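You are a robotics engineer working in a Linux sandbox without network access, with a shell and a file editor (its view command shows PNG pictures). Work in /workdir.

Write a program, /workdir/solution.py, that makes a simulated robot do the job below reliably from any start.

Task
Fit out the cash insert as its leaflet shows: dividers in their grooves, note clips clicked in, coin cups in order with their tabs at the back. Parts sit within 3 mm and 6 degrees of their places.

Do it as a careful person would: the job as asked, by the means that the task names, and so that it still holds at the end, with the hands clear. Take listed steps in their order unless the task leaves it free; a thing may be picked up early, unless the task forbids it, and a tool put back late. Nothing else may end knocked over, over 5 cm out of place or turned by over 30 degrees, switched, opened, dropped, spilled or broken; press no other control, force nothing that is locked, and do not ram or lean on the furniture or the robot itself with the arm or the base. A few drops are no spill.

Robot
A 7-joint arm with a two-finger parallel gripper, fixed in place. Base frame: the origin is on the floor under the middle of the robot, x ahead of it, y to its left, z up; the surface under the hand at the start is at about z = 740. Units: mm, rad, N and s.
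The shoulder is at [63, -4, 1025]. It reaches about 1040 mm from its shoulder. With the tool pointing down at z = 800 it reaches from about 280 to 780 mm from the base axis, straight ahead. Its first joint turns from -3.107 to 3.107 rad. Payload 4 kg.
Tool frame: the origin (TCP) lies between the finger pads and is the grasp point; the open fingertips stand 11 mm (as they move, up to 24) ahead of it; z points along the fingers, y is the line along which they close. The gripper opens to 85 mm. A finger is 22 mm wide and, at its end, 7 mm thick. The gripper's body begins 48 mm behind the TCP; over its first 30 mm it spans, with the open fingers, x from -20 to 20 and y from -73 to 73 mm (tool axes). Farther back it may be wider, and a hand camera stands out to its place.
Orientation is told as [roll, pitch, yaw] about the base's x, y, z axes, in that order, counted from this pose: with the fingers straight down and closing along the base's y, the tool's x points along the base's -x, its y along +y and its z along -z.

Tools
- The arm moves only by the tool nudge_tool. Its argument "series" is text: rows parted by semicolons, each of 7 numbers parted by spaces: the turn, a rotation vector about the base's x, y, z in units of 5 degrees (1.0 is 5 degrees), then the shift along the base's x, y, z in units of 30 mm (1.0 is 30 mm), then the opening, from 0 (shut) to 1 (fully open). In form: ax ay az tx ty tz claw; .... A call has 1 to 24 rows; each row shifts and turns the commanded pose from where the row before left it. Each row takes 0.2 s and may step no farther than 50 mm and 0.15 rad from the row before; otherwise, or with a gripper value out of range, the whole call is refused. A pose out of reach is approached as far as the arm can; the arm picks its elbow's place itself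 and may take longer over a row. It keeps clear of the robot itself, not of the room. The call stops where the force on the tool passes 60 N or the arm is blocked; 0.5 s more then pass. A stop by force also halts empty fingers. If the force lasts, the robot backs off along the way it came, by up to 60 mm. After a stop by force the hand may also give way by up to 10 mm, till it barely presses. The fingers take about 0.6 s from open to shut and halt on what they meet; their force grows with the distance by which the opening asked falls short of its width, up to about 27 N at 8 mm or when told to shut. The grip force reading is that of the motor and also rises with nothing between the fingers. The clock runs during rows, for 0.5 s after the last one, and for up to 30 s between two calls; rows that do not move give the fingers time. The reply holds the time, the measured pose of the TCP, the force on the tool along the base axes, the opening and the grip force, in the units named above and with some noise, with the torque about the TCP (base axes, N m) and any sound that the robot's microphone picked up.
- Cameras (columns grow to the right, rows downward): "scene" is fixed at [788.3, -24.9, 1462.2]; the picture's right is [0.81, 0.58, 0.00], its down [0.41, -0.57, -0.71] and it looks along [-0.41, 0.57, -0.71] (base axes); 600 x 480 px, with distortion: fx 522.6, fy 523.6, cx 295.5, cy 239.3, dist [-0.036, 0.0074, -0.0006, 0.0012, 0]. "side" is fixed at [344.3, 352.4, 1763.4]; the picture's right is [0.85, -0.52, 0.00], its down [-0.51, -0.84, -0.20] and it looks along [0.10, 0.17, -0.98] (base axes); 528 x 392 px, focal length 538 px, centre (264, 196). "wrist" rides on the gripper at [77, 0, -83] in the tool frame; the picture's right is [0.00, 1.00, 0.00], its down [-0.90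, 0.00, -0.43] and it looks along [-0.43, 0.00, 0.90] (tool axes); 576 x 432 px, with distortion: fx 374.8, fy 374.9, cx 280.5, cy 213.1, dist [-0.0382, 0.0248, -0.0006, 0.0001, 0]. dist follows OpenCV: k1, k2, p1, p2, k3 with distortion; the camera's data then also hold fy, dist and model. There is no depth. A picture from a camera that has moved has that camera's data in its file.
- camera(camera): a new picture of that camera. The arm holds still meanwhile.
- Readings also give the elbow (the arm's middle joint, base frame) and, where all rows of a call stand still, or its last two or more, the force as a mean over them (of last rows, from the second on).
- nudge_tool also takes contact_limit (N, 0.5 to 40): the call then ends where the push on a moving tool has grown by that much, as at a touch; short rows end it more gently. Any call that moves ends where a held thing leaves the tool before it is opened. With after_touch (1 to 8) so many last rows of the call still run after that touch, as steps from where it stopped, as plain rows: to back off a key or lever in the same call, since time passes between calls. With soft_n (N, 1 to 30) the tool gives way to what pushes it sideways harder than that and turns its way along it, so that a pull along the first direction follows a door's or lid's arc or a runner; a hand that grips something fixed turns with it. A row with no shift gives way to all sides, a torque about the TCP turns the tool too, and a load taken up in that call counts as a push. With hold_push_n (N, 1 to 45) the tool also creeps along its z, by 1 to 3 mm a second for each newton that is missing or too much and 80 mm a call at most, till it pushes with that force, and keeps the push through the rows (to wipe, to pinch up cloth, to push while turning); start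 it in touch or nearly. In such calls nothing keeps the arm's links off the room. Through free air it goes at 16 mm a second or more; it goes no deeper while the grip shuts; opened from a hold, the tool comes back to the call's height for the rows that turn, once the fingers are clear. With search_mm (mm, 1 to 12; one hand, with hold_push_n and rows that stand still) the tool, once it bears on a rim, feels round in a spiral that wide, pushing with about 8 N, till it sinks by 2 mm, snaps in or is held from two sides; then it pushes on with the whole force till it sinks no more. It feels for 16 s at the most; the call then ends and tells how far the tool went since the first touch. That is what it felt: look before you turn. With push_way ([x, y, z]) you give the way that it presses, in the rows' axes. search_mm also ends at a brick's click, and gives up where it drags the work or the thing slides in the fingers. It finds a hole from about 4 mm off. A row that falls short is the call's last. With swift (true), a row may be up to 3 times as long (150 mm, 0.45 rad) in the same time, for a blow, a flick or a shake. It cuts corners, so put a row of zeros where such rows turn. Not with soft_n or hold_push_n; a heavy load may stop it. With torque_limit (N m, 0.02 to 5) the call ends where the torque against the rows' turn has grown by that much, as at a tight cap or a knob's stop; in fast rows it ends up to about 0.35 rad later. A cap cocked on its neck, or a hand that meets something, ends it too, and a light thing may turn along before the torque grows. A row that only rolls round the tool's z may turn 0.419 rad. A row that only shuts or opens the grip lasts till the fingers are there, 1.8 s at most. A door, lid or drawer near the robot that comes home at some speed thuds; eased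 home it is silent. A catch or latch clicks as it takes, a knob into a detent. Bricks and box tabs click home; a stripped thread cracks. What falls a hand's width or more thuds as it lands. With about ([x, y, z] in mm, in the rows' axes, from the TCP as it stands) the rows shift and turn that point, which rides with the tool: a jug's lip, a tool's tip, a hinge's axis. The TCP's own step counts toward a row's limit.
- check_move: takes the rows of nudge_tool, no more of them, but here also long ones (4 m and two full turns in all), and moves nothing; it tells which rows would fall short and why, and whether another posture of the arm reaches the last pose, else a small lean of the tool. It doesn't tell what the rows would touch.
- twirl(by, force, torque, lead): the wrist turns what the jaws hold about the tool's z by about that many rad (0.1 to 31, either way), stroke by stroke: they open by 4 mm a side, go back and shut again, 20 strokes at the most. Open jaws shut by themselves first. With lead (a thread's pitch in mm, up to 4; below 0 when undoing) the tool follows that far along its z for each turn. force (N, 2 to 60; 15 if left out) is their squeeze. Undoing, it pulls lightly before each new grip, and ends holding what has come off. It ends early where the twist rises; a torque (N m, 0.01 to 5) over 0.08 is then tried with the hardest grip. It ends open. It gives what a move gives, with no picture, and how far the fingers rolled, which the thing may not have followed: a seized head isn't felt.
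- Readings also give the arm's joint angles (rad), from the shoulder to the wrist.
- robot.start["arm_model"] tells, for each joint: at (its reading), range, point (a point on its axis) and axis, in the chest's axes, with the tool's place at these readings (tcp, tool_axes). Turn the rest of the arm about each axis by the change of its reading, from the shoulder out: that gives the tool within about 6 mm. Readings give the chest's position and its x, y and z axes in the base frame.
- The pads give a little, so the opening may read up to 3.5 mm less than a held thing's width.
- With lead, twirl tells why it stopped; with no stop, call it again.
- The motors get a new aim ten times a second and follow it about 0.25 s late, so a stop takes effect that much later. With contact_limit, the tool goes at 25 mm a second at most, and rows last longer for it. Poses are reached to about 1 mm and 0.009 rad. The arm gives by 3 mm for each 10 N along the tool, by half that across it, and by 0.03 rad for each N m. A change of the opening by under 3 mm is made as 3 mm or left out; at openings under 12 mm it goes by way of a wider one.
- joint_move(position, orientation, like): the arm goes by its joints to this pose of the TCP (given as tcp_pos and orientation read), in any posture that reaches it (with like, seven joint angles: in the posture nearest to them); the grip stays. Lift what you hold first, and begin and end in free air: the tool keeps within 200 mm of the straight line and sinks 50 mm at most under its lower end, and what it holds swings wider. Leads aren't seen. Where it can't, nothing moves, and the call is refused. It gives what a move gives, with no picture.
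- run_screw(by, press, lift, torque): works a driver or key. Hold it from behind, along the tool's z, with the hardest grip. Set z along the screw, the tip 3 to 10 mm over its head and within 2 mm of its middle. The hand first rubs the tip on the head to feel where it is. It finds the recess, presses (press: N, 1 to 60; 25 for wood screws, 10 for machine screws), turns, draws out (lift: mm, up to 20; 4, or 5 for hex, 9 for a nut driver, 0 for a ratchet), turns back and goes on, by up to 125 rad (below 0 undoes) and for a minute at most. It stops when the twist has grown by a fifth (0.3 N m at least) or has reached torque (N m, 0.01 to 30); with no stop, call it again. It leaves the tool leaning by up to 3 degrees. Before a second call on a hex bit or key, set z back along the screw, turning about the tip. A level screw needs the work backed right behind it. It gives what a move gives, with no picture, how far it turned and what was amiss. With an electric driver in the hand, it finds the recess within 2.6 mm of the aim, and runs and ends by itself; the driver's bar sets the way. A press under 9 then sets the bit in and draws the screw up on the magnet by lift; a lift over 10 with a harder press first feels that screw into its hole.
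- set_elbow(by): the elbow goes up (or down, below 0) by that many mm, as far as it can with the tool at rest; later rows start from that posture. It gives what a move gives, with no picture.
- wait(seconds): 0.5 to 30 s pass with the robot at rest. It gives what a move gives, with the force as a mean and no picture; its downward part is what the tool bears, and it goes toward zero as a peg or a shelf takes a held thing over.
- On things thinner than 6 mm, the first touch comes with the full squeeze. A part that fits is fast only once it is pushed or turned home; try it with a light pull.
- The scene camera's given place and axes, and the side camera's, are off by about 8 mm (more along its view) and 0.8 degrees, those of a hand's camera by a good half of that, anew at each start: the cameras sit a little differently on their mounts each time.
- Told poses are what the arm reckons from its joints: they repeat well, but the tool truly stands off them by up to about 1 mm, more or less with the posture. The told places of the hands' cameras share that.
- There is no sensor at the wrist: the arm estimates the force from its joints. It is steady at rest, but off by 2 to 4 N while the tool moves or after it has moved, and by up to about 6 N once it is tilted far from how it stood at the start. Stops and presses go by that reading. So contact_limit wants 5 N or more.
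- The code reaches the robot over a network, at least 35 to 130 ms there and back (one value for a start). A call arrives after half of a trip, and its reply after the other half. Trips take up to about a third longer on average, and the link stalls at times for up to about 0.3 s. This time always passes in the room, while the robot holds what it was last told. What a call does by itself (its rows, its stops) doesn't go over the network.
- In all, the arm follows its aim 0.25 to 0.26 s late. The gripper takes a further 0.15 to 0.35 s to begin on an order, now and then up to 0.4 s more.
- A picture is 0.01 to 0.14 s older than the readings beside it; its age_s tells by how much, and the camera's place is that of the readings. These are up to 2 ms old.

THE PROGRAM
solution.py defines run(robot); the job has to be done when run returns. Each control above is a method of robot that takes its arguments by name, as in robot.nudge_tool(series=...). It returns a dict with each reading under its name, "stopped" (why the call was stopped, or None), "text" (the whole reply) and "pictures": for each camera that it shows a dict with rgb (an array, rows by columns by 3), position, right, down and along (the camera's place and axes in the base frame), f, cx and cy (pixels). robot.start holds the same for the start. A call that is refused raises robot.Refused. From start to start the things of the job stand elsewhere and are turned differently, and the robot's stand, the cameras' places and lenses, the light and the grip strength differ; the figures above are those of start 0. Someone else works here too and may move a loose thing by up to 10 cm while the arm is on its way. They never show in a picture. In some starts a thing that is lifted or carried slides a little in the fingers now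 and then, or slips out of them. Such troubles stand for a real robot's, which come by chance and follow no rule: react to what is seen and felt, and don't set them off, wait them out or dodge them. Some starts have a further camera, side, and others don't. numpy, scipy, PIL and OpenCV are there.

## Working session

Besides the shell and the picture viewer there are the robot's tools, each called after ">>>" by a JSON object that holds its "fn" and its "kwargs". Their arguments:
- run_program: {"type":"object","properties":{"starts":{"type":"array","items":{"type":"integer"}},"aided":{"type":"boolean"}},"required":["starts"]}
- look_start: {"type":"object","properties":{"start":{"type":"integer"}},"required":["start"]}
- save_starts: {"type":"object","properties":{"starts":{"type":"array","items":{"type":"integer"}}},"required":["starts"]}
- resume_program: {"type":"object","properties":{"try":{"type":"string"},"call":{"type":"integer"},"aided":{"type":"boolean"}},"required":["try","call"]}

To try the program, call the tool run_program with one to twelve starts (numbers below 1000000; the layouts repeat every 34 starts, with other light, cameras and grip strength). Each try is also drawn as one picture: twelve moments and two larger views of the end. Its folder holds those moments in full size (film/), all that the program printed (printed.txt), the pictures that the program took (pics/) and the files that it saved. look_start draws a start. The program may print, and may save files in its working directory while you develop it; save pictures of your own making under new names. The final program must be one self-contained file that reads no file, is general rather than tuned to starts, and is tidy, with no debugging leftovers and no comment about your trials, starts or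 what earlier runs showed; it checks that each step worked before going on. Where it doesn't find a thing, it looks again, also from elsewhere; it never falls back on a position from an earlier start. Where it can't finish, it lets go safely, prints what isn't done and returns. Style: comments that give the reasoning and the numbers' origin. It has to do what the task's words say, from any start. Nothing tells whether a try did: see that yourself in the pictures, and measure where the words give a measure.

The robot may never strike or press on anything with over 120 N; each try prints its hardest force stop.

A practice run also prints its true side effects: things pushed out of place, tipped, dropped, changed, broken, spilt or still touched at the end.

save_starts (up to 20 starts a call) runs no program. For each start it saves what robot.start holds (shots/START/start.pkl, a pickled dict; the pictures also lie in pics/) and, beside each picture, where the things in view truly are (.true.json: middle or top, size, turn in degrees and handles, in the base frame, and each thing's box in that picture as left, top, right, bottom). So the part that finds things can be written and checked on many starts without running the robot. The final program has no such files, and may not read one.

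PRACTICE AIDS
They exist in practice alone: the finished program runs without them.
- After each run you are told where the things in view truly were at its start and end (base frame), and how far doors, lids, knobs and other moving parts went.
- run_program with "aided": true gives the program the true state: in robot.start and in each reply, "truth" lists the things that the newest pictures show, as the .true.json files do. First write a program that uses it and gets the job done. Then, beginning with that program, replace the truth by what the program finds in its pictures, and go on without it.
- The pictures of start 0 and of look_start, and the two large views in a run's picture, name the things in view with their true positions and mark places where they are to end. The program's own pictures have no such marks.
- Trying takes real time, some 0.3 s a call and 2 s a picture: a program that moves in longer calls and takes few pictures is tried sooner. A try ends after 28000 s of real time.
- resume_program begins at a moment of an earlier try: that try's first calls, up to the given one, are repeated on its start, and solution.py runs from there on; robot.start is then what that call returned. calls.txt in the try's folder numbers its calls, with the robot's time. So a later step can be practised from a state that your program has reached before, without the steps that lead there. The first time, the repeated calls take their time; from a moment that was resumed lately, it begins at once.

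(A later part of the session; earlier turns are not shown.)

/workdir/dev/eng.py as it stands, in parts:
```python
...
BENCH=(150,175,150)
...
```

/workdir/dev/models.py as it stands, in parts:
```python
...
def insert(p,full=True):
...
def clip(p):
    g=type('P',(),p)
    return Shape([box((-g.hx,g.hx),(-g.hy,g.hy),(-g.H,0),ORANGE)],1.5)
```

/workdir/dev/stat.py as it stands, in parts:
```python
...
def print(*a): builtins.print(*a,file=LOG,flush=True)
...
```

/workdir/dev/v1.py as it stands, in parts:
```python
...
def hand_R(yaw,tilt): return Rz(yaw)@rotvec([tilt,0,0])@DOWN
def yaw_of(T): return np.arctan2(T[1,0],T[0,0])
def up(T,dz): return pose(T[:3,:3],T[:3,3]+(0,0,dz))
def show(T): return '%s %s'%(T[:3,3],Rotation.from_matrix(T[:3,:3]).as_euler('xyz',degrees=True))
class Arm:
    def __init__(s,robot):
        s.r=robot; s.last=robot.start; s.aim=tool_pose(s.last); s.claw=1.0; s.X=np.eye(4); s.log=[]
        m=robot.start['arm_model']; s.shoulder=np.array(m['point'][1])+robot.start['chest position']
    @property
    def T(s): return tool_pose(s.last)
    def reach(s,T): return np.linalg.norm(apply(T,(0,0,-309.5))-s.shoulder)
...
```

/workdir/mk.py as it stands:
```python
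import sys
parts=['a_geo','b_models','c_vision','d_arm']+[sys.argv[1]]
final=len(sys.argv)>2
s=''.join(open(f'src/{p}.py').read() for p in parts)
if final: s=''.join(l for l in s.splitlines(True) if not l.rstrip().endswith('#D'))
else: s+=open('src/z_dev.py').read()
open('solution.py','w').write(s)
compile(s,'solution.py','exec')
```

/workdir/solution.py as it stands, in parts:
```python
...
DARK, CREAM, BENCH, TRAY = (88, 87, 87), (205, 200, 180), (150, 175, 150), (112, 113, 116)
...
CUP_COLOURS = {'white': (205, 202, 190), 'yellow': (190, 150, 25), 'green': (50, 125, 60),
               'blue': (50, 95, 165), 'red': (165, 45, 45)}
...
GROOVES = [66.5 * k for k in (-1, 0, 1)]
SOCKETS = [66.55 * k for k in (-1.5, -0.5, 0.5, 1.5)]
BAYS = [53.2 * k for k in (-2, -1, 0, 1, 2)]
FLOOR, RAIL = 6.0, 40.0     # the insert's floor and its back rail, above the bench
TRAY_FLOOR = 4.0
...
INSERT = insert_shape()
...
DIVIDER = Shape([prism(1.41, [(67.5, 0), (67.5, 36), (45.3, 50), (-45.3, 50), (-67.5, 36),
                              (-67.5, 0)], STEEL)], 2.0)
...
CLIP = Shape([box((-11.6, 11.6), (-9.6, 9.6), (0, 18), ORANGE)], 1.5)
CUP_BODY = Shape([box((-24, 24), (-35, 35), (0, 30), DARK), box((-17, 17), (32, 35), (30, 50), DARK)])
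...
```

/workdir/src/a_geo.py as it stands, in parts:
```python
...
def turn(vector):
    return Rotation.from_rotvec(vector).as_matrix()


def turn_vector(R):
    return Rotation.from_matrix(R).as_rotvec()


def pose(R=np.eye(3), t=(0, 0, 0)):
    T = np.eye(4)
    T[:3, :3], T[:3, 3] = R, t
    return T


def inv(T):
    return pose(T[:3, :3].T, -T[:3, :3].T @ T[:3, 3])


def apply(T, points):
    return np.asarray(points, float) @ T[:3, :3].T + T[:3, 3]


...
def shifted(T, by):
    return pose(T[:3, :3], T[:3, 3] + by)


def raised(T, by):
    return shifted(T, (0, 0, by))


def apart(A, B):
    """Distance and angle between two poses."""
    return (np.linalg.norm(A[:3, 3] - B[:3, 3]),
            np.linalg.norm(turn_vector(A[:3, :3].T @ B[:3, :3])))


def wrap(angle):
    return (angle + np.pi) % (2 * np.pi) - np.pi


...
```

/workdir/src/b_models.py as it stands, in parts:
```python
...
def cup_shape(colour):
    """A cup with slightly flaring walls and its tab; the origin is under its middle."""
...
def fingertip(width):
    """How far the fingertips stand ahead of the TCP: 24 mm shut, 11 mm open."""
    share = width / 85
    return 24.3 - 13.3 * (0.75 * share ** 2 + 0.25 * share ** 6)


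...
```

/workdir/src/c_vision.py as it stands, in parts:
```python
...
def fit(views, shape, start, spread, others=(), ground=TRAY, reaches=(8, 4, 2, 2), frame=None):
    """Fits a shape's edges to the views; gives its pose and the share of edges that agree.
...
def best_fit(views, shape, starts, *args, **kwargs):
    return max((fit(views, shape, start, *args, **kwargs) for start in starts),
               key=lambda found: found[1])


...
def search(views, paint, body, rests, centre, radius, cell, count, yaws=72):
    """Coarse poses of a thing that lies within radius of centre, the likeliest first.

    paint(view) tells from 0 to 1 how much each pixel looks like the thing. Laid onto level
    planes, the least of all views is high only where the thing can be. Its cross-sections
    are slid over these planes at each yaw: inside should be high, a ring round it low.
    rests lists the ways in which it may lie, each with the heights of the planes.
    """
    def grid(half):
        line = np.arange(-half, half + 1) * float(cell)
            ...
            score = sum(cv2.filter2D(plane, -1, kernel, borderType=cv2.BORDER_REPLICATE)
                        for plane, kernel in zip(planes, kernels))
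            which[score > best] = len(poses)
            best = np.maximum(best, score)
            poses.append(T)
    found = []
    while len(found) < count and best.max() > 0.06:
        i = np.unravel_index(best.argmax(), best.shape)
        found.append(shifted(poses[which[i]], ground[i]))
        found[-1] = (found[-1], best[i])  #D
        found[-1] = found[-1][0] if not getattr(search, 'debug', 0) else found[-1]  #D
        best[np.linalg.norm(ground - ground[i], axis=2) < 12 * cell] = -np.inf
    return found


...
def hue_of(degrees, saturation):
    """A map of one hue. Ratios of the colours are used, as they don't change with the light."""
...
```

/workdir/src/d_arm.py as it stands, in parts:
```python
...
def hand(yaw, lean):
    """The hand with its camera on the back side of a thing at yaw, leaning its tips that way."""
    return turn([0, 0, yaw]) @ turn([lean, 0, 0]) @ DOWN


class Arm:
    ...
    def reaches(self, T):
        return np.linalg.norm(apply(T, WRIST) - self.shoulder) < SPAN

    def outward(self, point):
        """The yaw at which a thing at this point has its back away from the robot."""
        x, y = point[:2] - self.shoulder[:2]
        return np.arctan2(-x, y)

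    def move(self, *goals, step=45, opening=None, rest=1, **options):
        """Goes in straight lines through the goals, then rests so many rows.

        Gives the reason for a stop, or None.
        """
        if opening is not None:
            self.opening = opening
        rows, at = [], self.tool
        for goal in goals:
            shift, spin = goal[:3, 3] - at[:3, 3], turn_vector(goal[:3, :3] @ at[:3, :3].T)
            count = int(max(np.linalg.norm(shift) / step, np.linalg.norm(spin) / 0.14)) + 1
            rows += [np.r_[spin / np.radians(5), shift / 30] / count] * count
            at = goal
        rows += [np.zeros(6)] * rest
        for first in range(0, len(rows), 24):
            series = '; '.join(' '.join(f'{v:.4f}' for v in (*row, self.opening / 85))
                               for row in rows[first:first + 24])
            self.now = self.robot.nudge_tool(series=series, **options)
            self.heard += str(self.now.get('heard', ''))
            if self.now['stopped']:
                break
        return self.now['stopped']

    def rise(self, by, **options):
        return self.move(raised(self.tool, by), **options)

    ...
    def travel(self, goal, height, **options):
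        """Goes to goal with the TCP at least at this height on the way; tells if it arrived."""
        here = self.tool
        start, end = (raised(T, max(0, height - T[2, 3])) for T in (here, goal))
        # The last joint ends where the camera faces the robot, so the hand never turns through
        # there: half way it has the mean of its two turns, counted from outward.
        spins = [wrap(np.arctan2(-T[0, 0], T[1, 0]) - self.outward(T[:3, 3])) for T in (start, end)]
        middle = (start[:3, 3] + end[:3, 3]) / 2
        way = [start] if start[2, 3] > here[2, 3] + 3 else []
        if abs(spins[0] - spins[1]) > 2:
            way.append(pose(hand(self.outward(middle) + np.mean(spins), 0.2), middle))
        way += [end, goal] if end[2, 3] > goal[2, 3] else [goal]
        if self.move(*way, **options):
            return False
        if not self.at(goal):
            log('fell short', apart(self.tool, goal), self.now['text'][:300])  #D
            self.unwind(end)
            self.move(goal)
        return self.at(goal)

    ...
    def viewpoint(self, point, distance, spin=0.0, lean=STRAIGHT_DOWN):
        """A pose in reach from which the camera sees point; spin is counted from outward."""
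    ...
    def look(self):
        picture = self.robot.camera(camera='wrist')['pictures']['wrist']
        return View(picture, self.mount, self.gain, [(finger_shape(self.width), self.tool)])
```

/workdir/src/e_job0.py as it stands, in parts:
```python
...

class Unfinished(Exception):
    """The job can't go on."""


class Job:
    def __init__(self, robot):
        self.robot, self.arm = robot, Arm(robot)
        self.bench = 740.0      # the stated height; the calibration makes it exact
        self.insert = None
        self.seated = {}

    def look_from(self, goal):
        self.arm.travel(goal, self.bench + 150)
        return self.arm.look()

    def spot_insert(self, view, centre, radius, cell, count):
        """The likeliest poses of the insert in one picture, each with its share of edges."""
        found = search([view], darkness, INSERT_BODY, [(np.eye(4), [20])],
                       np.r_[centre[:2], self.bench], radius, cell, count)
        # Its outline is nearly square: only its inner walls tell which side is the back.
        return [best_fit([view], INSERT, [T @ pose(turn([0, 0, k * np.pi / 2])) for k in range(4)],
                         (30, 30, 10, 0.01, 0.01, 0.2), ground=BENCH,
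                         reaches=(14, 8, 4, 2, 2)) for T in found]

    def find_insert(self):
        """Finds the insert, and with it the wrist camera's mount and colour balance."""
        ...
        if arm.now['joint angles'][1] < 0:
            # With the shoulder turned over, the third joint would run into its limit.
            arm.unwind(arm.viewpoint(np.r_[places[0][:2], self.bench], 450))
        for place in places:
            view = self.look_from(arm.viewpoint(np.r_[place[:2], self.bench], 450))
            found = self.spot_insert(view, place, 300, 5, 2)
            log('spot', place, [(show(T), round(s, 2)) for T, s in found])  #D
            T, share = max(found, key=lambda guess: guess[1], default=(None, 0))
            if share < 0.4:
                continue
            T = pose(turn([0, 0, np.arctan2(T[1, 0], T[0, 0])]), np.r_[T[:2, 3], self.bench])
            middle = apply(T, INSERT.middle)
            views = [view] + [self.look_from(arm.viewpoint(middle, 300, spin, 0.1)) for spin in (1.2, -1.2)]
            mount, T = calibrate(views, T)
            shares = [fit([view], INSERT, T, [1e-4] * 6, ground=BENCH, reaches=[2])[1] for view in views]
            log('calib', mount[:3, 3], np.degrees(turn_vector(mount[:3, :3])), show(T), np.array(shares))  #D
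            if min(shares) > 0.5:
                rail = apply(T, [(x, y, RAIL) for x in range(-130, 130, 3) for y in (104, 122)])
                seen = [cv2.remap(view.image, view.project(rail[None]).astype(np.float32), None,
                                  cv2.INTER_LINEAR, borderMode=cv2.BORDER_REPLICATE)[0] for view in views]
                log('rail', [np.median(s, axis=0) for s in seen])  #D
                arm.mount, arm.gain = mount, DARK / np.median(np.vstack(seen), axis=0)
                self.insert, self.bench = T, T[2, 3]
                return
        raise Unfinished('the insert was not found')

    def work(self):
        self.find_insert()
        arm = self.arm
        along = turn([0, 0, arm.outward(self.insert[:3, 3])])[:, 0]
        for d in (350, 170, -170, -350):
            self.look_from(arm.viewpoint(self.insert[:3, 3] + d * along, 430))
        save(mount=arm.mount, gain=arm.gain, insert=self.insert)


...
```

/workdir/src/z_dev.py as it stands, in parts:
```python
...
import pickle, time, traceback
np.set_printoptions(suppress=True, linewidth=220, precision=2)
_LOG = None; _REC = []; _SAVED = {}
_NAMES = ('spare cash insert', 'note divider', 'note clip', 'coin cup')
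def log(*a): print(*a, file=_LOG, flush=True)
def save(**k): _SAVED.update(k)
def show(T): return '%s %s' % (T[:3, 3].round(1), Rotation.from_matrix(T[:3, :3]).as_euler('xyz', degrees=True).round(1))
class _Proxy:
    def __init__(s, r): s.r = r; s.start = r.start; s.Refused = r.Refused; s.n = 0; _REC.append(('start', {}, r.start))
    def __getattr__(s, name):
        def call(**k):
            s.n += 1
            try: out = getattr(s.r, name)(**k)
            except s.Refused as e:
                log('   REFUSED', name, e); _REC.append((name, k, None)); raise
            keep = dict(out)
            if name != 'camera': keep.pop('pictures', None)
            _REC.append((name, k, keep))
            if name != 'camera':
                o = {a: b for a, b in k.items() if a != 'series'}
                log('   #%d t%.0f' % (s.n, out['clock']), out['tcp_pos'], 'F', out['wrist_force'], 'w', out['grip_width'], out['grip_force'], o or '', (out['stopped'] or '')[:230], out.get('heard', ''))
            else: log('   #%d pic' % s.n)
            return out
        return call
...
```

```bash
cd /workdir; python3 - <<'E'
s=open('src/c_vision.py').read()
a=s.index("        found.append(shifted(poses"); b=s.index("    return found")
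s=s[:a]+'''        T = shifted(poses[which[i]], ground[i])
        found.append((T, best[i]))
        # Peaks near this one, or along its length, belong to the same thing.
        offset = (ground - ground[i]) @ T[:3, :3]
        best[(np.abs(offset) < np.maximum(10 * cell, (body.high - body.low) / 3)).all(2)] = -np.inf
'''+s[b:]
s=s.replace('"""Coarse poses of a thing that lies within radius of centre, the likeliest first.','"""Coarse poses of a thing that lies within radius of centre, each with a score up to 1.')
open('src/c_vision.py','w').write(s)
s=open('src/e_job0.py').read()
s=s.replace("for T in found]","for T, _ in found]").replace("min(shares) > 0.5","min(shares) > 0.6").replace("share < 0.4:","share < 0.5:")
a=s.index("class Unfinished"); b=s.index("    def work(self)")
open('src/e_find.txt','w').write(s[a:b])
open('src/e_job0.py','w').write(s)
E
cat > src/e_job.py <<'E'


# ---------------------------------------------------------------- the parts

FLIP = pose(turn([0, 0, np.pi]))


class Part:
    """One part and its slot, which is its pose in the insert's frame when it is home."""

    alike = 1           # how many parts look the same
    twins = [np.eye(4)]  # turns that the coarse search can't tell apart

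    def grasp(self, lean, side):
        """The tool's pose on the part, with the camera behind it (side 0) or before it (pi)."""
        R = hand(side, lean)
        # A leaning finger, 22 mm wide, reaches lower with one corner of its tip.
        tips = (0, self.held_at[1] + np.cos(side) * self.held_depth * np.tan(lean),
                self.held_at[2] - self.held_depth + 11 * np.sin(lean))
        return pose(R, tips - R[:, 2] * fingertip(self.width))


class Divider(Part):
    kind, shape, body, alike = 'divider', DIVIDER, DIVIDER, 3
    paint = staticmethod(paleness)
    standing = pose(t=(0, 0, TRAY_FLOOR)), [53]
    # Held deep, so that it has far to go before it slides out.
    held_at, held_depth, width, opening = (0, 0, 28), 20, 3, 20
    hover = 42          # its lower edge is then 8 mm over the rail
    slides = (0.3, 0.8, 5, 0.02, 0.005, 0.005)

    def __init__(self, number):
        self.name, self.slot = f'divider {number + 1}', pose(t=(GROOVES[number], 31.4, FLOOR))


class Clip(Part):
    kind, shape, body, alike = 'clip', CLIP, CLIP, 4
    paint = staticmethod(hue_of(59, 0.55))
    standing = pose(turn([0.055, 0, 0]), (0, 0, 38.8)), [54, 10]
    # The heads stand 16 mm apart and a finger is up to 12.5 thick: 2 mm of room to a side.
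    held_at, held_depth, width, opening = (0, 0, 9), 6, 24, 28
    hover = 18          # its peg, 8 mm long, is then 10 mm over the rail
    slides = (0.3, 0.7, 3, 0.06, 0.005, 0.01)

    def __init__(self, number):
        self.name, self.slot = f'note clip {number + 1}', pose(t=(SOCKETS[number], 113.2, RAIL))


class Cup(Part):
    standing = pose(t=(0, 0, TRAY_FLOOR)), [33, 50]
    twins = [np.eye(4), FLIP]
    # Held by the edges of its tab, above its neighbours' rims.
    held_at, held_depth, width, opening = (0, 32.5, 38), 6, 34, 43
    hover = 42
    slides = (0.5, 0.7, 3, 0.06, 0.01, 0.03)
    HUES = {'yellow': (79, 1.0), 'green': (165, 0.35), 'blue': (-113, 0.42), 'red': (33, 0.68)}

    def __init__(self, number):
        colour = list(CUP_COLOURS)[number]
        self.name = self.kind = f'{colour} coin cup'
        self.slot = pose(t=(BAYS[number], -81.4, FLOOR))
        self.shape = cup_shape(CUP_COLOURS[colour])
        # Inside, the white cup is no brighter than the tray; only its rim stands out.
        self.paint, self.body = ((hue_of(*self.HUES[colour]), CUP_BODY) if colour in self.HUES
                                 else (paleness, self.shape))


# ---------------------------------------------------------------- the job

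#FIND
    def fixed(self):
        """The insert and what is already in it."""
        return [(INSERT, self.insert)] + [(part.shape, self.insert @ part.slot) for part in self.seated]

    def follow_insert(self, views, others=()):
        """Keeps the insert's pose up to date; tells if it is still about where it was."""
        T, share = fit(views, INSERT, self.insert, (3, 3, 0.3, 1e-3, 1e-3, 0.015),
                       self.fixed()[1:] + list(others), BENCH, (10, 4, 2, 2))
        log('  insert', round(share, 2), (inv(self.insert) @ T)[:3, 3])  #D
        if share > 0.35:
            self.insert = T
        return share > 0.35

    def refind_insert(self):
        place = self.insert[:3, 3]
        view = self.look_from(self.arm.viewpoint(place, 430))
        T, share = max(self.spot_insert(view, place, 250, 5, 2), key=lambda guess: guess[1],
                       default=(None, 0))
        if share < 0.4:
            raise Unfinished('the insert was lost from sight')
        self.insert = level(T, self.bench)
        self.follow_insert([view])

    def survey(self):
        """Pictures of the bench to both sides of the insert, each place from two of them."""
        place = self.insert[:3, 3]
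        along = turn([0, 0, self.arm.outward(place)])[:, 0]
        self.overview = [self.look_from(self.arm.viewpoint(place + d * along, 430))
                         for d in (-350, -170, 170, 350)]
        self.sighted = {}

    def sight(self, part, views, centre, radius):
        """Poses of loose parts of this kind, the surest first."""
        found = []
        seated = [self.insert @ other.slot for other in self.seated if other.kind == part.kind]
        for T, score in search(views, part.paint, part.body, [part.standing],
                               np.r_[centre[:2], self.bench], radius, 2, part.alike + 3):
            T, share = best_fit(views, part.shape, [T @ twin for twin in part.twins],
                                (4, 6, 1, 0.02, 0.02, 0.06), self.fixed(), reaches=(8, 4, 2, 2))
            log('  sight', part.kind, show(T), round(score, 2), round(share, 2))  #D
            if share > 0.35 and all(apart(T, other)[0] > 20 for other in seated):
                found.append((share + score, T))
        return [T for _, T in sorted(found, key=lambda item: -item[0])[:part.alike]]

    def find(self, part):
        """Where a loose part of this kind was seen; the bench is looked over again if need be."""
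        for fresh in (False, True):
            if fresh:
                self.survey()
            if part.kind not in self.sighted:
                self.sighted[part.kind] = self.sight(part, self.overview, self.insert[:3, 3], 560)
            if self.sighted[part.kind]:
                return self.sighted[part.kind].pop(0)
        return None

    def plan(self, part, T):
        """The part's pose, turned end for end if that suits, and a grasp that reaches both places."""
        arm, home = self.arm, self.insert @ part.slot
        if isinstance(part, Divider) and T[:3, 1] @ turn([0, 0, arm.outward(T[:3, 3])])[:, 1] < 0:
            T = T @ FLIP
        for lean in np.arange(0.1, 0.95, 0.05):
            for side in (0, np.pi):
                G = part.grasp(lean, side)
                if all(arm.reaches(raised(place @ G, 80)) and abs(arm.spin(place @ G)) < 2.6
                       for place in (T, home)):
                    return T, G
        return T, part.grasp(0.1, 0)

    def holding(self, part):
        """The pads give, so the opening may read up to 3.5 mm under the part's width."""
        return max(1.2, part.width - 4) < self.arm.width < part.width + 3

    def pick(self, part, T):
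        """Takes the part seen at T; gives its pose in the tool frame, or None."""
        arm, settled = self.arm, False
        for height in (100, 45, 45, 45):
            T, G = self.plan(part, T)
            over = raised(T @ G, height)
            if not arm.travel(over, self.bench + 150 if apart(arm.tool, over)[0] > 70 else 0,
                              opening=part.opening if height < 50 else 60):
                return None
            seen, share = best_fit([arm.look()], part.shape, [T @ twin for twin in part.twins],
                                   (4, 4, 0.5, 0.01, 0.005, 0.04), self.fixed(), reaches=(14, 6, 3, 2, 2))
            log('  approach', show(seen), round(share, 2), (inv(T) @ seen)[:3, 3])  #D
            if share < 0.35:
                return None
            # Two looks have to agree, as someone may be moving the part.
            distance, angle = apart(T, seen)
            T, settled = seen, height < 50 and distance < 2.5 and angle < 0.08
            if settled:
                break
        if not settled:
            return None
        arm.move(raised(T @ G, 35), rest=0)
        arm.move(T @ G, step=8, contact_limit=10, rest=0)
        if apart(arm.tool, T @ G)[0] < 3:
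            arm.move(opening=0)
            if self.holding(part):
                return inv(arm.tool) @ T
        self.let_go(part)
        return None

    def let_go(self, part):
        self.arm.move(opening=part.opening)
        self.arm.rise(30, step=10, rest=0)
        self.arm.rise(50, rest=0)

    def in_hand(self, part, held, view):
        """The part's pose in the tool frame now. A part that slides goes down and tips forward."""
        tool = self.arm.tool
        T = tool @ held
        starts = [raised(T, -drop) for drop in range(0, 2 * part.held_depth, 9)]
        found = [fit([view], part.shape, start, part.slides, self.fixed(), reaches=(12, 6, 3, 2, 2),
                     frame=T @ pose(t=part.held_at)) for start in starts]
        log('  in hand', [(round(s, 2), (inv(T) @ F)[:3, 3].round(1), round(np.degrees(turn_vector((inv(T) @ F)[:3, :3])[0]), 1)) for F, s in found], true_in_hand(self, part, T))  #D
        seen, share = max(found, key=lambda item: item[1] - 0.002 * apart(T, item[0])[0])
        return inv(tool) @ seen if share > 0.25 else held

    def carry(self, part, held):
        """Lifts the part and takes it over its slot; gives its pose in the tool, None if it is lost."""
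        arm = self.arm
        arm.rise(25, step=8, rest=0)
        if self.holding(part):
            arm.rise(45, step=20)
        if not self.holding(part):
            return None
        held = self.in_hand(part, held, arm.look())
        # Nothing on the way stands higher than 58 mm; the rest is room for a slide.
        over = raised(self.insert @ part.slot, 70 - part.shape.low[2] - part.slot[2, 3]) @ inv(held)
        arm.travel(over, over[2, 3], step=35)
        return held if self.holding(part) else None

    def lower(self, goal, step=4, limit=10):
        """Goes toward goal until something is touched; gives how far above goal that is."""
        self.arm.move(goal, step=step, contact_limit=limit, rest=0)
        return self.arm.tool[2, 3] - goal[2, 3]

    def seat_divider(self, goal):
        # The grooves leave only 0.65 mm at each end, but the rail is 8 mm higher than the
        # front groove. So the ends go in one by one, each with the room of both.
        back = self.insert[:3, 1]
        self.arm.move(shifted(raised(goal, 39), -1.5 * back), rest=0)
        for way, height in ((-1.5, 30), (0.6, 30), (0.6, 21), (0, 19)):
            if self.lower(shifted(raised(goal, height), way * back)) > 2.5:
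                return False
        return self.lower(raised(goal, -4)) < 8

    def seat_cup(self, goal):
        self.arm.move(raised(goal, 38), rest=0)
        return self.lower(raised(goal, -4)) < 8

    def seat_clip(self, goal):
        arm = self.arm
        arm.heard = ''
        arm.move(raised(goal, 15), rest=0)
        # The peg slides in freely but for its last 2 mm.
        if self.lower(goal, step=2, limit=7) > 4.5:
            arm.move(rest=3, hold_push_n=18, search_mm=4, push_way=[0, 0, -1])
            log('  search', arm.now['text'][-300:])  #D
        if not arm.heard:
            # The click takes about 14 N, for which the arm and the pads give by 12 mm.
            self.lower(raised(arm.tool, -30), step=2, limit=20)
        if arm.now['wrist_force'][2] > 8:
            arm.rise(0.5 * arm.now['wrist_force'][2], step=4)
        return bool(arm.heard) or arm.tool[2, 3] - goal[2, 3] < 4.5

    def place(self, part, held):
        """Puts the held part into its slot and lets go; tells if it went all the way in."""
        arm, seated = self.arm, False
        seat = {Divider: self.seat_divider, Clip: self.seat_clip, Cup: self.seat_cup}[type(part)]
        for _ in range(5):
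            self.lower(raised(self.insert @ part.slot, part.hover) @ inv(held), step=8)
            arm.move()
            if not self.holding(part):
                break
            view = arm.look()
            held = self.in_hand(part, held, view)
            if not self.follow_insert([view], [(part.shape, arm.tool @ held)]):
                arm.rise(50)
                self.refind_insert()
                arm.travel(raised(self.insert @ part.slot, 70) @ inv(held), self.bench + 150)
                continue
            goal = self.insert @ part.slot @ inv(held)
            if apart(arm.tool, raised(goal, part.hover))[0] > 12:
                continue
            seated = seat(goal)
            log('  seat', seated, 'depth', round(arm.tool[2, 3] - goal[2, 3], 1))  #D
            if seated:
                break
            arm.move(pose(arm.tool[:3, :3], np.r_[arm.tool[:2, 3], goal[2, 3] + part.hover + 8]), step=8)
        self.let_go(part)
        return seated

    def look_round(self, point, distance):
        """Two pictures of a place from its left and its right, for its depth."""
        spin = wrap(yaw_of(self.insert) - self.arm.outward(point))
        return [self.look_from(self.arm.viewpoint(point, distance, np.clip(spin, -1.7, 1.7) + side, 0.1))
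                for side in (0.7, -0.7)]

    def is_home(self, part, views):
        """Whether the part sits in its slot, with a margin on the 3 mm and 6 degrees allowed."""
        home = self.insert @ part.slot
        others = [item for item, other in zip(self.fixed(), [None] + self.seated) if other is not part]
        T, share = fit(views, part.shape, home, (2, 2, 3, 0.05, 0.03, 0.03), others, DARK)
        distance, angle = apart(*(P @ pose(t=part.shape.middle) for P in (home, T)))
        log('  home?', part.name, round(share, 2), show(inv(home) @ T), true_part(self, part, T))  #D
        return share > 0.35 and distance < 2.5 and angle < 0.08

    def install(self, part):
        for _ in range(6):
            T = self.find(part)
            if T is None:
                return
            log('==', part.name, show(T))  #D
            held = self.pick(part, T)
            if held is None:
                self.survey()
                continue
            held = self.carry(part, held)
            if held is None:
                log('DROPPED')  #D
                self.let_go(part)
                self.look_round(self.arm.tool[:3, 3] * (1, 1, 0) + (0, 0, self.bench), 300)
                self.survey()
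                continue
            self.place(part, held)
            home = self.insert @ part.slot
            views = self.look_round(apply(home, part.shape.middle), 240)
            self.follow_insert(views, [(part.shape, home)])
            if self.is_home(part, views):
                self.seated.append(part)
                return
            log('NOT HOME')  #D
            return

    def work(self, parts):
        self.find_insert()
        save(mount=self.arm.mount, gain=self.arm.gain, insert=self.insert)  #D
        self.survey()
        for part in parts:
            self.install(part)
        views = self.look_round(apply(self.insert, INSERT.middle), 360)
        self.follow_insert(views)
        self.seated = [part for part in self.seated if self.is_home(part, views)]


def run(robot):
    parts = [kind(number) for kind, count in ((Divider, 3), (Clip, 4), (Cup, 5)) for number in range(count)]
    job = Job(robot)
    try:
        job.work(parts)
    except Unfinished as reason:
        print('Stopped:', reason)
    missing = [part.name for part in parts if part not in job.seated]
    print('Not in place: ' + ', '.join(missing) if missing else 'The insert is fitted out.')
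E
python3 - <<'E'
s=open('src/e_job.py').read(); f=open('src/e_find.txt').read()
f=f.replace("self.seated = {}","self.seated = []\n        self.overview, self.sighted = [], {}").replace("T = pose(turn([0, 0, np.arctan2(T[1, 0], T[0, 0])]), np.r_[T[:2, 3], self.bench])","T = level(T, self.bench)")
s=s.replace('#FIND\n',f)
open('src/e_job.py','w').write(s)
s=open('src/a_geo.py').read()
s=s.replace('''def wrap(''','''def yaw_of(T):
    return np.arctan2(T[1, 0], T[0, 0])


def level(T, height):
    return pose(turn([0, 0, yaw_of(T)]), (*T[:2, 3], height))


def wrap(''')
open('src/a_geo.py','w').write(s)
s=open('src/d_arm.py').read()
s=s.replace('''    def move(self''','''    def spin(self, T):
        """How far the camera's side of the hand is turned from outward."""
        return wrap(np.arctan2(T[1, 1], T[0, 1]) - self.outward(T[:3, 3]))

    def move(self''')
s=s.replace("spins = [wrap(np.arctan2(-T[0, 0], T[1, 0]) - self.outward(T[:3, 3])) for T in (start, end)]","spins = self.spin(start), self.spin(end)")
open('src/d_arm.py','w').write(s)
s=open('src/z_dev.py').read()
s=s.replace("np.set_printoptions(suppress=True, linewidth=220, precision=2)","np.set_printoptions(suppress=True, linewidth=220, precision=2, legacy='1.25')")
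s=s.replace("def log(*a): print(*a, file=_LOG, flush=True)","def log(*a): print(' '.join(' '.join(str(x) for x in a).replace('array', '').split(' ')).replace('    ', ' '), file=_LOG, flush=True)")
s=s.replace("class _Proxy:",'''def true_part(job, part, T):
    tr = [t for t in _REC[-1][2].get('truth', []) if t['name'] in _NAMES and t['name'].split()[-1] in part.name]
    if not tr: return ''
    m = apply(T, part.shape.middle); t = min(tr, key=lambda t: np.linalg.norm(m - t['centre']))
    return 'TRUE %s tilt %s z %s' % (((t['centre'] - m) @ T[:3, :3]).round(1), t['tilt'], t['centre'][2])
true_in_hand = true_part
class _Proxy:''')
open('src/z_dev.py','w').write(s)
E
python3 mk.py e_job
```

```text
(no output)
```

>>> {"fn": "run_program", "kwargs": {"starts": [0,6], "aided": true}}

```text
start 0: the program ran to its end; ended at 464 s after 329 calls; force stops 0; side effects: none; picture: runs/012_start0/film.png
truly, at the start (base frame, mm): spare cash insert middle [408.0, 531.0, 760.0], turned -46.0 degrees; note divider middle [594.0, 435.0, 769.0], turned -40.0 degrees; note divider middle [630.0, 404.0, 769.0], turned -40.0 degrees; note divider middle [667.0, 373.0, 769.0], turned -40.0 degrees; coin cup middle [149.0, 680.0, 769.0], turned -45.0 degrees; coin cup middle [292.0, 825.0, 769.0], turned -45.0 degrees; coin cup middle [279.0, 698.0, 769.0], turned -45.0 degrees; coin cup middle [205.0, 624.0, 769.0], turned -45.0 degrees; coin cup middle [222.0, 754.0, 769.0], turned -45.0 degrees; note clip middle [491.0, 332.0, 770.0], turned -40.0 degrees; note clip middle [521.0, 306.0, 770.0], turned -40.0 degrees; note clip middle [552.0, 280.0, 770.0], turned -40.0 degrees; note clip middle [582.0, 254.0, 770.0], turned -40.0 degrees; narrow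 parts tray middle [579.0, 343.0, 759.0], turned -40.0 degrees
truly, at the end (base frame, mm): spare cash insert middle [408.0, 531.0, 760.0], turned -47.0 degrees; note divider middle [476.0, 505.0, 771.0], turned -47.0 degrees; note divider middle [430.0, 553.0, 771.0], turned -47.0 degrees; note divider middle [384.0, 601.0, 771.0], turned -47.0 degrees; coin cup middle [276.0, 553.0, 771.0], turned -47.0 degrees; coin cup middle [311.0, 514.0, 771.0], turned -46.0 degrees; coin cup middle [349.0, 475.0, 771.0], turned -46.0 degrees; coin cup middle [386.0, 437.0, 771.0], turned -46.0 degrees; coin cup middle [422.0, 398.0, 771.0], turned -46.0 degrees; note clip middle [441.0, 609.0, 774.0], turned -47.0 degrees; note clip middle [486.0, 560.0, 774.0], turned -47.0 degrees; note clip middle [532.0, 512.0, 774.0], turned -46.0 degrees; note clip middle [395.0, 656.0, 774.0], turned -47.0 degrees; cash insert leaflet middle [694.0, 708.0, 873.0], turned -40.0 degrees; narrow parts tray middle [579.0, 343.0, 759.0], turned -40.0 degrees; narrow parts tray middle [250.0, 726.0, 746.0], turned -45.0 degrees
Not in place: note clip 1, note clip 3, note clip 4, white coin cup, yellow coin cup, blue coin cup, red coin cup

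start 6: the program ran to its end; ended at 438 s after 324 calls; force stops 0; side effects: none; picture: runs/012_start6/film.png
truly, at the start (base frame, mm): spare cash insert middle [393.0, 473.0, 760.0], turned -43.0 degrees; note divider middle [585.0, 351.0, 769.0], turned -40.0 degrees; note divider middle [622.0, 320.0, 769.0], turned -40.0 degrees; note divider middle [659.0, 289.0, 769.0], turned -40.0 degrees; coin cup middle [89.0, 600.0, 769.0], turned -49.0 degrees; coin cup middle [243.0, 734.0, 769.0], turned -49.0 degrees; coin cup middle [220.0, 608.0, 769.0], turned -49.0 degrees; coin cup middle [141.0, 540.0, 769.0], turned -49.0 degrees; coin cup middle [167.0, 668.0, 769.0], turned -49.0 degrees; note clip middle [483.0, 247.0, 770.0], turned -40.0 degrees; note clip middle [513.0, 221.0, 770.0], turned -40.0 degrees; note clip middle [544.0, 195.0, 770.0], turned -40.0 degrees; note clip middle [575.0, 170.0, 770.0], turned -40.0 degrees; narrow parts tray middle [193.0, 638.0, 746.0], turned -49.0 degrees
truly, at the end (base frame, mm): spare cash insert middle [392.0, 472.0, 760.0], turned -43.0 degrees; note divider middle [413.0, 495.0, 771.0], turned -43.0 degrees; note divider middle [365.0, 540.0, 771.0], turned -43.0 degrees; note divider middle [462.0, 449.0, 771.0], turned -43.0 degrees; coin cup middle [260.0, 486.0, 771.0], turned -44.0 degrees; coin cup middle [298.0, 450.0, 771.0], turned -43.0 degrees; coin cup middle [336.0, 413.0, 771.0], turned -44.0 degrees; coin cup middle [375.0, 377.0, 771.0], turned -44.0 degrees; coin cup middle [413.0, 340.0, 771.0], turned -43.0 degrees; note clip middle [421.0, 550.0, 774.0], turned -43.0 degrees; note clip middle [517.0, 459.0, 774.0], turned -44.0 degrees; note clip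 middle [469.0, 505.0, 774.0], turned -43.0 degrees; note clip middle [372.0, 596.0, 774.0], turned -43.0 degrees; cash insert leaflet middle [664.0, 681.0, 873.0], turned -49.0 degrees; narrow parts tray middle [572.0, 258.0, 759.0], turned -40.0 degrees; narrow parts tray middle [193.0, 638.0, 746.0], turned -49.0 degrees
The insert is fitted out.
```

```bash
cd /workdir; grep -v "^ *#[0-9]* pic" runs/012_start0/log.txt | grep -vE "^ +#" | cut -c1-230 | grep -v sight | head -150; grep -E "snap|search" runs/012_start*/log.txt | cut -c1-330
```

```text
spot [402.99 533.   746.48] [('[287.7 656.3 741.2] [  0. 1.  -44.9]', 0.26), ('[407.1 533.9 738.9] [  0.2  -0.2 -46.7]', 0.87)]
calib [ 3.99  0.8  -1.51] [-0.17 -0.17 -0.21] [408.3 530.6 740.1] [ -0. 0.  -46.5] [0.87 0.85 0.83]
rail [([79.71, 78.08, 75.46], dtype=float32), ([71.29, 71.61, 67.28], dtype=float32), ([68.8 , 67.45, 64.92], dtype=float32)]
== divider 1 [667.5 372.2 744. ] [ -0.1  -0.1 139.7]
  approach [667.4 372.2 744.1] [  0.2   0.1 -40.3] 0.87 [-0.   -0.06  0.02]
  approach [667.1 371.9 744. ] [  0. 0.3 -40.2] 0.64 [-0.07 -0.39 -0.04]
  in hand [(0.27, ([-0.3, -0.2, -3.1]), -0.1), (0.3, ([-0.4, -0.1, -8.7]), 0.0), (0.3, ([ -0.6,  -0. , -13.4]), 0.2), (0.29, ([ -0.8,   0.1, -16.7]), 0.3), (0.13, ([  0.1,  -0. , -36. ]), 0.0)] TRUE [-1.7  0.6  0.4] tilt 0 z 839.0
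  in hand [(0.58, ([ 0.2, -0. , -3.2]), -0.1), (0.57, ([ 0.2,  0.1, -6.3]), 0.1), (0.55, ([  0.1,   0.2, -10.6]), 0.3), (0.5, ([ -0. ,   0.3, -14.4]), 0.5), (0.42, ([ -0.2,   0.4, -19.5]), 0.5)] TRUE [-0.9 -0.2  2.4] tilt 0 z 816.
  insert 0.7 [ 0.15 -0.02 -0.21]
  seat True depth -4.4
  insert 0.78 [-0.27  0.17 -0.05]
  home? divider 1 0.94 [-0.  -0.5 -0.1] [ 0.1  0.3 -0.3] TRUE [-1.2 -0.1  0.3] tilt 0 z 771.0
== divider 2 [630.9 403.2 744.1] [  0. 0.  139.7]
  approach [631.1 403.1 744.1] [  0.1  -0.1 -40.3] 0.85 [ 0.18  0.01 -0.01]
  approach [630.9 402.9 744. ] [  0.   -0.  -40.2] 0.63 [-0.01 -0.21 -0.09]
  in hand [(0.33, ([ 0., -0., -8.]), -0.2), (0.35, ([ -0.1,   0.2, -13.8]), 0.0), (0.37, ([ -0.2,   0.3, -17.4]), 0.2), (0.36, ([ -0.4,   0.4, -20.4]), 0.3), (0.33, ([ -0.6,   0.4, -24.6]), 0.3)] TRUE [-0.4  0.5  0.2] tilt 0 z 839
  in hand [(0.66, ([-0.1,  0.1,  5.3]), 0.4), (0.63, ([-0.1,  0.3,  2.7]), 0.6), (0.59, ([-0.2,  0.4, -0.2]), 0.8), (0.52, ([-0.3,  0.4, -4. ]), 0.8), (0.29, ([  0.2,  -0. , -37.5]), 0.0)] TRUE [-0.1 -0.4 13.8] tilt 0 z 827.0
  insert 0.68 [ 0.14 -0.12  0.18]
  seat True depth -4.2
  insert 0.81 [-0.07  0.11 -0.19]
  home? divider 2 0.94 [-0.2  0.   0.7] [ 0.   0.2 -0. ] TRUE [-0.4  0.3 -0.5] tilt 0 z 771.0
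== divider 3 [594.3 434.2 744.1] [  0.1   0.  139.7]
  approach [594.3 434.  744. ] [  0.1  -0.  -40.2] 0.87 [ 0.1  -0.17 -0.11]
  approach [594.4 433.9 743.9] [ -0.1   0.  -40.3] 0.7 [ 0.09 -0.01 -0.11]
  in hand [(0.38, ([ 0.3, -0. , -8.4]), -0.2), (0.4, ([  0.2,   0.2, -13.2]), 0.1), (0.4, ([  0.1,   0.3, -16.5]), 0.3), (0.38, ([ -0. ,   0.4, -19.8]), 0.4), (0.34, ([ -0.2,   0.5, -23.6]), 0.4)] TRUE [-0.5  0.5  0.1] tilt 0 z 83
  in hand [(0.67, ([0.1, 0.2, 6. ]), 0.4), (0.64, ([0. , 0.4, 3.3]), 0.6), (0.6, ([-0.1,  0.5,  0.8]), 0.8), (0.5, ([-0.2,  0.6, -3.5]), 0.9), (0.3, ([ -0.8,   0.3, -29.7]), 0.3)] TRUE [-0.7  0.2 13.8] tilt 0 z 826.0
  insert 0.68 [ 0.08 -0.18  0.18]
  seat True depth -4.4
  insert 0.8 [ 0.24 -0.04  0.04]
  home? divider 3 0.94 [-0.3  0.1  0.4] [-0.   0.1 -0.3] TRUE [-1.3  0.1 -0.5] tilt 0 z 771.0
== note clip 1 [605.4 280.2 778.8] [  3.3  -0.4 -40.5]
  approach [605.8 280.1 778.9] [  3.6  -0.4 -40.5] 0.58 [0.44 0.17 0.15]
  approach [606.1 280.1 779.2] [  3.8  -0.3 -40.6] 0.59 [0.2  0.25 0.24]
  in hand [(0.43, ([ 0.2, -0.4, -1.5]), -0.4), (0.42, ([ 0. , -0.8, -2.6]), -0.7)] TRUE [ 0.  -0.3 -0.6] tilt 4 z 840.0
  in hand [(0.6, ([-0. ,  1.3,  3.5]), -1.1), (0.51, ([-0. ,  1. ,  2.1]), 0.2)] TRUE [-0.7  0.3  0.3] tilt 0 z 793.0
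  insert 0.62 [ 0.05  0.36 -0.04]
  seat True depth 2.2
  insert 0.72 [-0.26  0.02  0.13]
  home? note clip 1 0.69 [-0.  -0.1  0.5] [0.1 0.6 0.3] TRUE [-1.1  0.1 -0.8] tilt 0 z 774.0
== note clip 2 [514.3 358.2 779.6] [  3.4   0.4 -40.3]
  approach [514.5 358.2 779.7] [  3.8   0.4 -40.2] 0.62 [0.17 0.19 0.17]
  approach [514.7 358.3 780. ] [  3.9   0.3 -40.3] 0.59 [0.08 0.12 0.31]
  in hand [(0.4, ([-0.2, -0. ,  0.6]), -0.3), (0.38, ([-0. , -0.6, -0.7]), -0.6)] TRUE [-2.  -0.5 -1.1] tilt 3 z 841.0
  in hand [(0.5, ([-0.1, -0.1, -0.5]), -0.4), (0.18, ([ 0.1,  0.3, -9.9]), 1.1)] TRUE [-1.6 -1.5 -2.3] tilt 1 z 790.0
  insert 0.64 [-0.04 -0.7   0.08]
  search the tool's z of: [2.967, -3.665]
the tool went since the first touch: [0.2, -0.2, -6.5]
chest position: [-0.0, 0.2, 1024.9]
chest axes: [[1.0, 0.0, 0.0], [0.0, 1.0, 0.0], [0.0, 0.0, 1.0]]
stopped in row 3: it sank and bears again, or is held from two sides; the commanded pose is now the measured one
  seat True depth 2.8
  insert 0.77 [ 0.07  0.43 -0.31]
  home? note clip 2 0.65 [-0.1 -0.4  2.6] [ 1.2  0.3 -0. ] TRUE [-1.   0.7 -1.9] tilt 3 z 774.0
== note clip 3 [544.8 332.1 779.7] [  3.5  -0.2 -40.5]
  approach [545.  332.1 780. ] [  3.6  -0.2 -40.5] 0.6 [0.14 0.12 0.22]
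  approach [544.9 332.5 780.1] [  4.   -0.2 -40.6] 0.59 [-0.35  0.25  0.17]
  in hand [(0.43, ([0.1, 0.2, 0.6]), 0.2), (0.41, ([ 0. , -1.2, -3.3]), -1.0)] TRUE [-0.6 -0.3 -1.1] tilt 3 z 841.0
  in hand [(0.54, ([ 0. , -0.6, -0.5]), -0.5), (0.18, ([-0.2,  0.2, -9.4]), 0.9)] TRUE [-0.8 -1.9 -1.6] tilt 1 z 791.0
  insert 0.61 [ 0.86 -1.01 -0.32]
  seat True depth 1.8
  insert 0.76 [-0.76  0.75  0.32]
  home? note clip 3 0.67 [-0.3 -0.2  0.7] [ 0.3  0.  -0.2] TRUE [-0.9 -0.3 -0.5] tilt 0 z 774.0
== note clip 4 [575.3 306.3 779.8] [  3.4  -0.1 -40.3]
  approach [575.5 306.3 779.9] [  3.7  -0.1 -40.4] 0.59 [0.19 0.13 0.1 ]
  approach [575.4 306.1 780.1] [  3.8  -0.1 -40.5] 0.59 [ 0.06 -0.21  0.22]
  in hand [(0.44, ([ 0. ,  0.6, -0. ]), 0.8), (0.44, ([-0.1, -0.6, -2.7]), 0.1)] TRUE [-1.5  0.2 -1.8] tilt 3 z 840.0
  in hand [(0.47, ([-0. , -0.2,  0.6]), -2.6), (0.22, ([-0.2,  0.1, -9.5]), 0.3)] TRUE [-1.3 -1.2 -1. ] tilt 2 z 791.0
  insert 0.54 [ 0.46 -1.61 -0.24]
  search z of: [3.142, -3.491]
the tool went since the first touch: [0.9, 0.3, -7.7]
chest position: [-0.0, 0.2, 1024.9]
chest axes: [[1.0, 0.0, 0.0], [0.0, 1.0, 0.0], [0.0, 0.0, 1.0]]
heard: snap
stopped in row 3: it sank and bears again, or is held from two sides; the commanded pose is now the measured one
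  seat True depth 3.1
  insert 0.49 [-0.78  1.15 -0.14]
  home? note clip 4 0.65 [-0.   0.3  0.8] [0.3 0.5 0.5] TRUE [-1.2  0.1 -0.4] tilt 0 z 774.0
== white coin cup [149.2 679.9 744. ] [  0.1  -0.3 -44.7]
  approach [149.6 679.6 743.7] [  0.1  -0.3 -44.5] 0.77 [ 0.46  0.04 -0.26]
  approach [149.4 679.7 743.5] [  0.2  -0.2 -44.6] 0.61 [-0.25 -0.09 -0.22]
  in hand [(0.42, ([ 0.2, -0.1, -0.6]), -0.1), (0.29, ([-0.1, -1.8, -2.4]), -3.0)] TRUE [-0.2  1.1  0.1] tilt 0 z 839.0
  in hand [(0.5, ([-0. ,  1.3, -2.2]), 2.1), (0.34, ([-0.5, -2.5, -6.4]), -3.5)] TRUE [-0.3  1.4 -0.6] tilt 2 z 813.0
  insert 0.85 [0.14 0.69 0.11]
  seat True depth -1.9
  insert 0.8 [-0.02 -0.31  0.2 ]
  home? white coin cup 0.82 [-0.4  0.8 -0.5] [ 0.   0.2 -0. ] TRUE [-0.6  0.3  0.5] tilt 0 z 771.0
== yellow coin cup [292.1 825.  744.1] [ -0.2   0.8 -44.5]
  approach [292.7 824.9 744. ] [ -0.1   0.8 -44.6] 0.76 [ 0.52  0.32 -0.11]
  approach [292.9 824.9 744.1] [  0. 0.7 -44.7] 0.67 [0.15 0.16 0.13]
  in hand [(0.61, ([ 0.3, -1.2,  0.3]), -2.2), (0.64, ([ 0.4, -0.1, -5.4]), -1.6)] TRUE [-1.1 -0.1  0.6] tilt 0 z 839.0
  in hand [(0.66, ([-0.1,  0.5,  0.3]), 0.9), (0.55, ([-0. ,  0.8, -5.6]), 0.2)] TRUE [-1.7 -1.4  4.8] tilt 2 z 818.0
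  insert 0.83 [0.53 0.86 0.35]
  seat True depth -4.3
  insert 0.75 [-0.52 -0.94 -0.44]
  home? yellow coin cup 0.75 [-1.  -0.2  0. ] [0.2 0.6 0.6] TRUE [-0.9  0.   0.3] tilt 0 z 771.0
== green coin cup [279.7 697.3 744.3] [  0.3  -1.  -44.6]
  approach [279.5 696.8 744.3] [ -0.2  -0.9 -44.5] 0.52 [ 0.2  -0.48  0.04]
  approach [279.5 696.8 744.4] [ -0.1  -0.8 -44.7] 0.53 [ 0.04 -0.07  0.1 ]
  in hand [(0.43, ([-0.6,  0.2, -3.3]), 1.3), (0.43, ([-0.7, -0. , -4.2]), 1.4)] TRUE [-1.2  0.5  0.1] tilt 0 z 839.0
  in hand [(0.4, ([-0.9, -0.9, -1.4]), -1.0), (0.35, ([-0. , -2.2, -7.1]), -0.2)] TRUE [-0.9  0.4  2.7] tilt 2 z 815.0
  insert 0.79 [ 0.36  0.33 -0.05]
  seat False depth 21.7
  in hand [(0.4, ([ 0. , -1.3,  0.2]), -1.4), (0.24, ([ 0.8,  2.2, -5.4]), 3.6)] TRUE [0.  0.9 5. ] tilt 1 z 817.0
  insert 0.76 [0.12 0.14 0.03]
  seat False depth 16.6
  in hand [(0.43, ([-0. , -1.3, -0. ]), -1.2), (0.39, ([ 0.8, -2. , -6.4]), 0.1)] TRUE [0.2 1.4 5.8] tilt 1 z 819.0
  insert 0.74 [ 0.13 -0.21 -0.02]
  seat False depth 15.4
  in hand [(0.45, ([-0.1, -0.3,  0.1]), -0.2), (0.46, ([ 0.9, -0.6, -6. ]), 1.4)] TRUE [0.6 1.6 5.7] tilt 1 z 818.0
  insert 0.73 [-0.31 -0.06  0.03]
  seat True depth 0.5
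  insert 0.77 [-0.1  -0.11 -0.16]
  home? green coin cup 0.62 [0.7 0.2 0.4] [-0.1 -0.8  0.1] TRUE [-1.   0.2  0.1] tilt 0 z 771.0
== blue coin cup [206.6 623.3 744.3] [  0.2  -1.  -44.8]
  approach [207.1 623.6 744.8] [  0.3  -0.9 -44.6] 0.55 [0.11 0.55 0.52]
  approach [207.  623.5 745. ] [  0.5  -0.7 -44.7] 0.54 [ 0.06 -0.12  0.22]
  in hand [(0.54, ([-0.3, -0.4, -1.2]), 0.4), (0.39, ([-0.5, -2.1, -3.2]), -2.7)] TRUE [-0.8 -0.2 -0.8] tilt 0 z 839.0
  in hand [(0.46, ([-0.6, -0.6, -0.3]), -0.2), (0.15, ([-1. , -0.6, -5.7]), -0.8)] TRUE [-1.3 -0.3 -0.1] tilt 1 z 813.0
  insert 0.8 [ 0.08 -0.01  0.09]
  seat True depth 0.4
  insert 0.74 [-0.18 -0.03 -0.02]
  home? blue coin cup 0.67 [ 1.5  0.8 -0.3] [ 0.1 -1.9 -0.2] TRUE [-0.6 -0.2  0.7] tilt 0 z 771.0
== red coin cup [221.8 754.7 744.8] [  0.5   1.9 -44.6]
  approach [222.2 754.4 744.4] [  0.3   1.8 -44.7] 0.7 [ 0.55  0.07 -0.37]
  approach [221.9 754.  744.1] [  0. 1.7 -44.8] 0.6 [ 0.08 -0.51 -0.32]
  in hand [(0.39, ([ 0.3, -0.7, -2.4]), -0.4), (0.42, ([-0.3, -1.2, -5.5]), -0.2)] TRUE [ 0.2  0.5 -0.2] tilt 0 z 838.0
  in hand [(0.41, ([-0.7,  2.4, -0.2]), 2.6), (0.38, ([ 0. ,  4.8, -5.9]), 6.2)] TRUE [-0.9  2.1  3.1] tilt 4 z 816.0
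  insert 0.7 [ 0.41  0.11 -0.  ]
  seat True depth -3.1
  insert 0.64 [-0.17 -0.51  0.02]
  home? red coin cup 0.0 [0. 0. 0.] [-0.  0.  0.] TRUE [-1.2  0.9  0.3] tilt 0 z 771.0
NOT HOME
  insert 0.0 [ 0. -0.  0.]
  home? divider 1 0.85 [-0.1 -0.  -0. ] [-0.4 -0.1  0.1] TRUE [-1.4  0.   0.3] tilt 0 z 771.0
  home? divider 2 0.92 [-0.4  0.6  0.4] [ 0.3  0.2 -0.1] TRUE [-1.3 -0.  -0.2] tilt 0 z 771.0
  home? divider 3 0.85 [-0.3 -0.   0.1] [ 0.1 -0.2 -0.1] TRUE [-1.4  0.8  0.2] tilt 0 z 771.0
  home? note clip 1 0.14 [-0.  -0.2  0. ] [ 0. -0. -0.] TRUE [-0.5  0.5  0. ] tilt 0 z 774.0
  home? note clip 2 0.37 [-0.5 -0.  -0.1] [-0.6  0.2 -0.4] TRUE [-0.6  1.4 -0.2] tilt 3 z 774.0
  home? note clip 3 0.0 [0. 0. 0.] [-0.  0.  0.] TRUE [-1.5  0.2  0. ] tilt 0 z 774.0
  home? note clip 4 0.13 [ 0.  -0.6  1.4] [-2.3  0.   0. ] TRUE [-1.7  1.4 -2.8] tilt 0 z 774.0
  home? white coin cup 0.26 [-0.3 -0.   0.4] [-0.2 -0.2 -0.1] TRUE [-0.7  1.7 -0.1] tilt 0 z 771.0
  home? yellow coin cup 0.03 [-0.6  0.5  0. ] [-0.7 -0.3  0.4] TRUE [-1.2 -0.5  0.3] tilt 0 z 771.0
  home? green coin cup 0.37 [ 0.5  0.2 -0. ] [ 0.  -0.  -0.2] TRUE [-1.3  0.8  0.3] tilt 0 z 771.0
  home? blue coin cup 0.1 [-0.  0. -0.] [-0. -0.  0.] TRUE [-1.   1.7  0.3] tilt 0 z 771.0
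cpu 34.408219689
runs/012_start0/log.txt:   #112 t158 [418.0, 677.0, 809.7] F [-1.7, -0.6, 4.6] w 23.9 27.0 {'contact_limit': 20} stopped in row 11: the force on the tool changed by as much as was asked; the commanded pose now lies on the row's line, as far along as the tool got snap
runs/012_start0/log.txt:   #136 t192 [464.4, 630.0, 810.6] F [-0.4, -0.6, 1.8] w 23.9 26.9 {'hold_push_n': 18, 'search_mm': 4, 'push_way': [0, 0, -1]} stopped in row 3: it sank and bears again, or is held from two sides; the commanded pose is now the measured one 
runs/012_start0/log.txt:  search the tool's z of: [2.967, -3.665]
runs/012_start0/log.txt:   #161 t227 [510.8, 581.5, 809.2] F [-0.2, 0.0, 3.5] w 23.9 26.7 {'contact_limit': 20} stopped in row 10: the force on the tool changed by as much as was asked; the commanded pose now lies on the row's line, as far along as the tool got snap
runs/012_start0/log.txt:   #185 t259 [556.6, 533.6, 809.7] F [1.6, 2.9, 2.5] w 23.9 26.6 {'hold_push_n': 18, 'search_mm': 4, 'push_way': [0, 0, -1]} stopped in row 3: it sank and bears again, or is held from two sides; the commanded pose is now the measured one snap
runs/012_start0/log.txt:  search z of: [3.142, -3.491]
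runs/012_start0/log.txt:heard: snap
runs/012_start6/log.txt:   #118 t149 [395.7, 622.5, 808.6] F [-0.3, -0.2, 3.5] w 24.0 33.8 {'contact_limit': 20} stopped in row 9: the force on the tool changed by as much as was asked; the commanded pose now lies on the row's line, as far along as the tool got snap
runs/012_start6/log.txt:   #149 t191 [444.5, 577.5, 809.7] F [-2.2, -2.1, 2.4] w 24.0 33.8 {'contact_limit': 20} stopped in row 9: the force on the tool changed by as much as was asked; the commanded pose now lies on the row's line, as far along as the tool got snap
runs/012_start6/log.txt:   #173 t222 [492.8, 532.0, 809.0] F [1.2, 0.3, 1.9] w 24.0 34.3 {'contact_limit': 20} stopped in row 10: the force on the tool changed by as much as was asked; the commanded pose now lies on the row's line, as far along as the tool got snap
runs/012_start6/log.txt:   #197 t266 [539.7, 482.6, 809.7] F [-0.7, -1.0, 9.9] w 24.0 33.7 {'hold_push_n': 18, 'search_mm': 4, 'push_way': [0, 0, -1]}  
runs/012_start6/log.txt:  search 0.99, 0.002, 1.045, 0.009, 0.951, 0.009]
runs/012_start6/log.txt:   #198 t269 [539.7, 483.4, 808.3] F [-2.4, -1.8, 4.5] w 24.0 33.9 {'contact_limit': 20} stopped in row 10: the force on the tool changed by as much as was asked; the commanded pose now lies on the row's line, as far along as the tool got snap
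```

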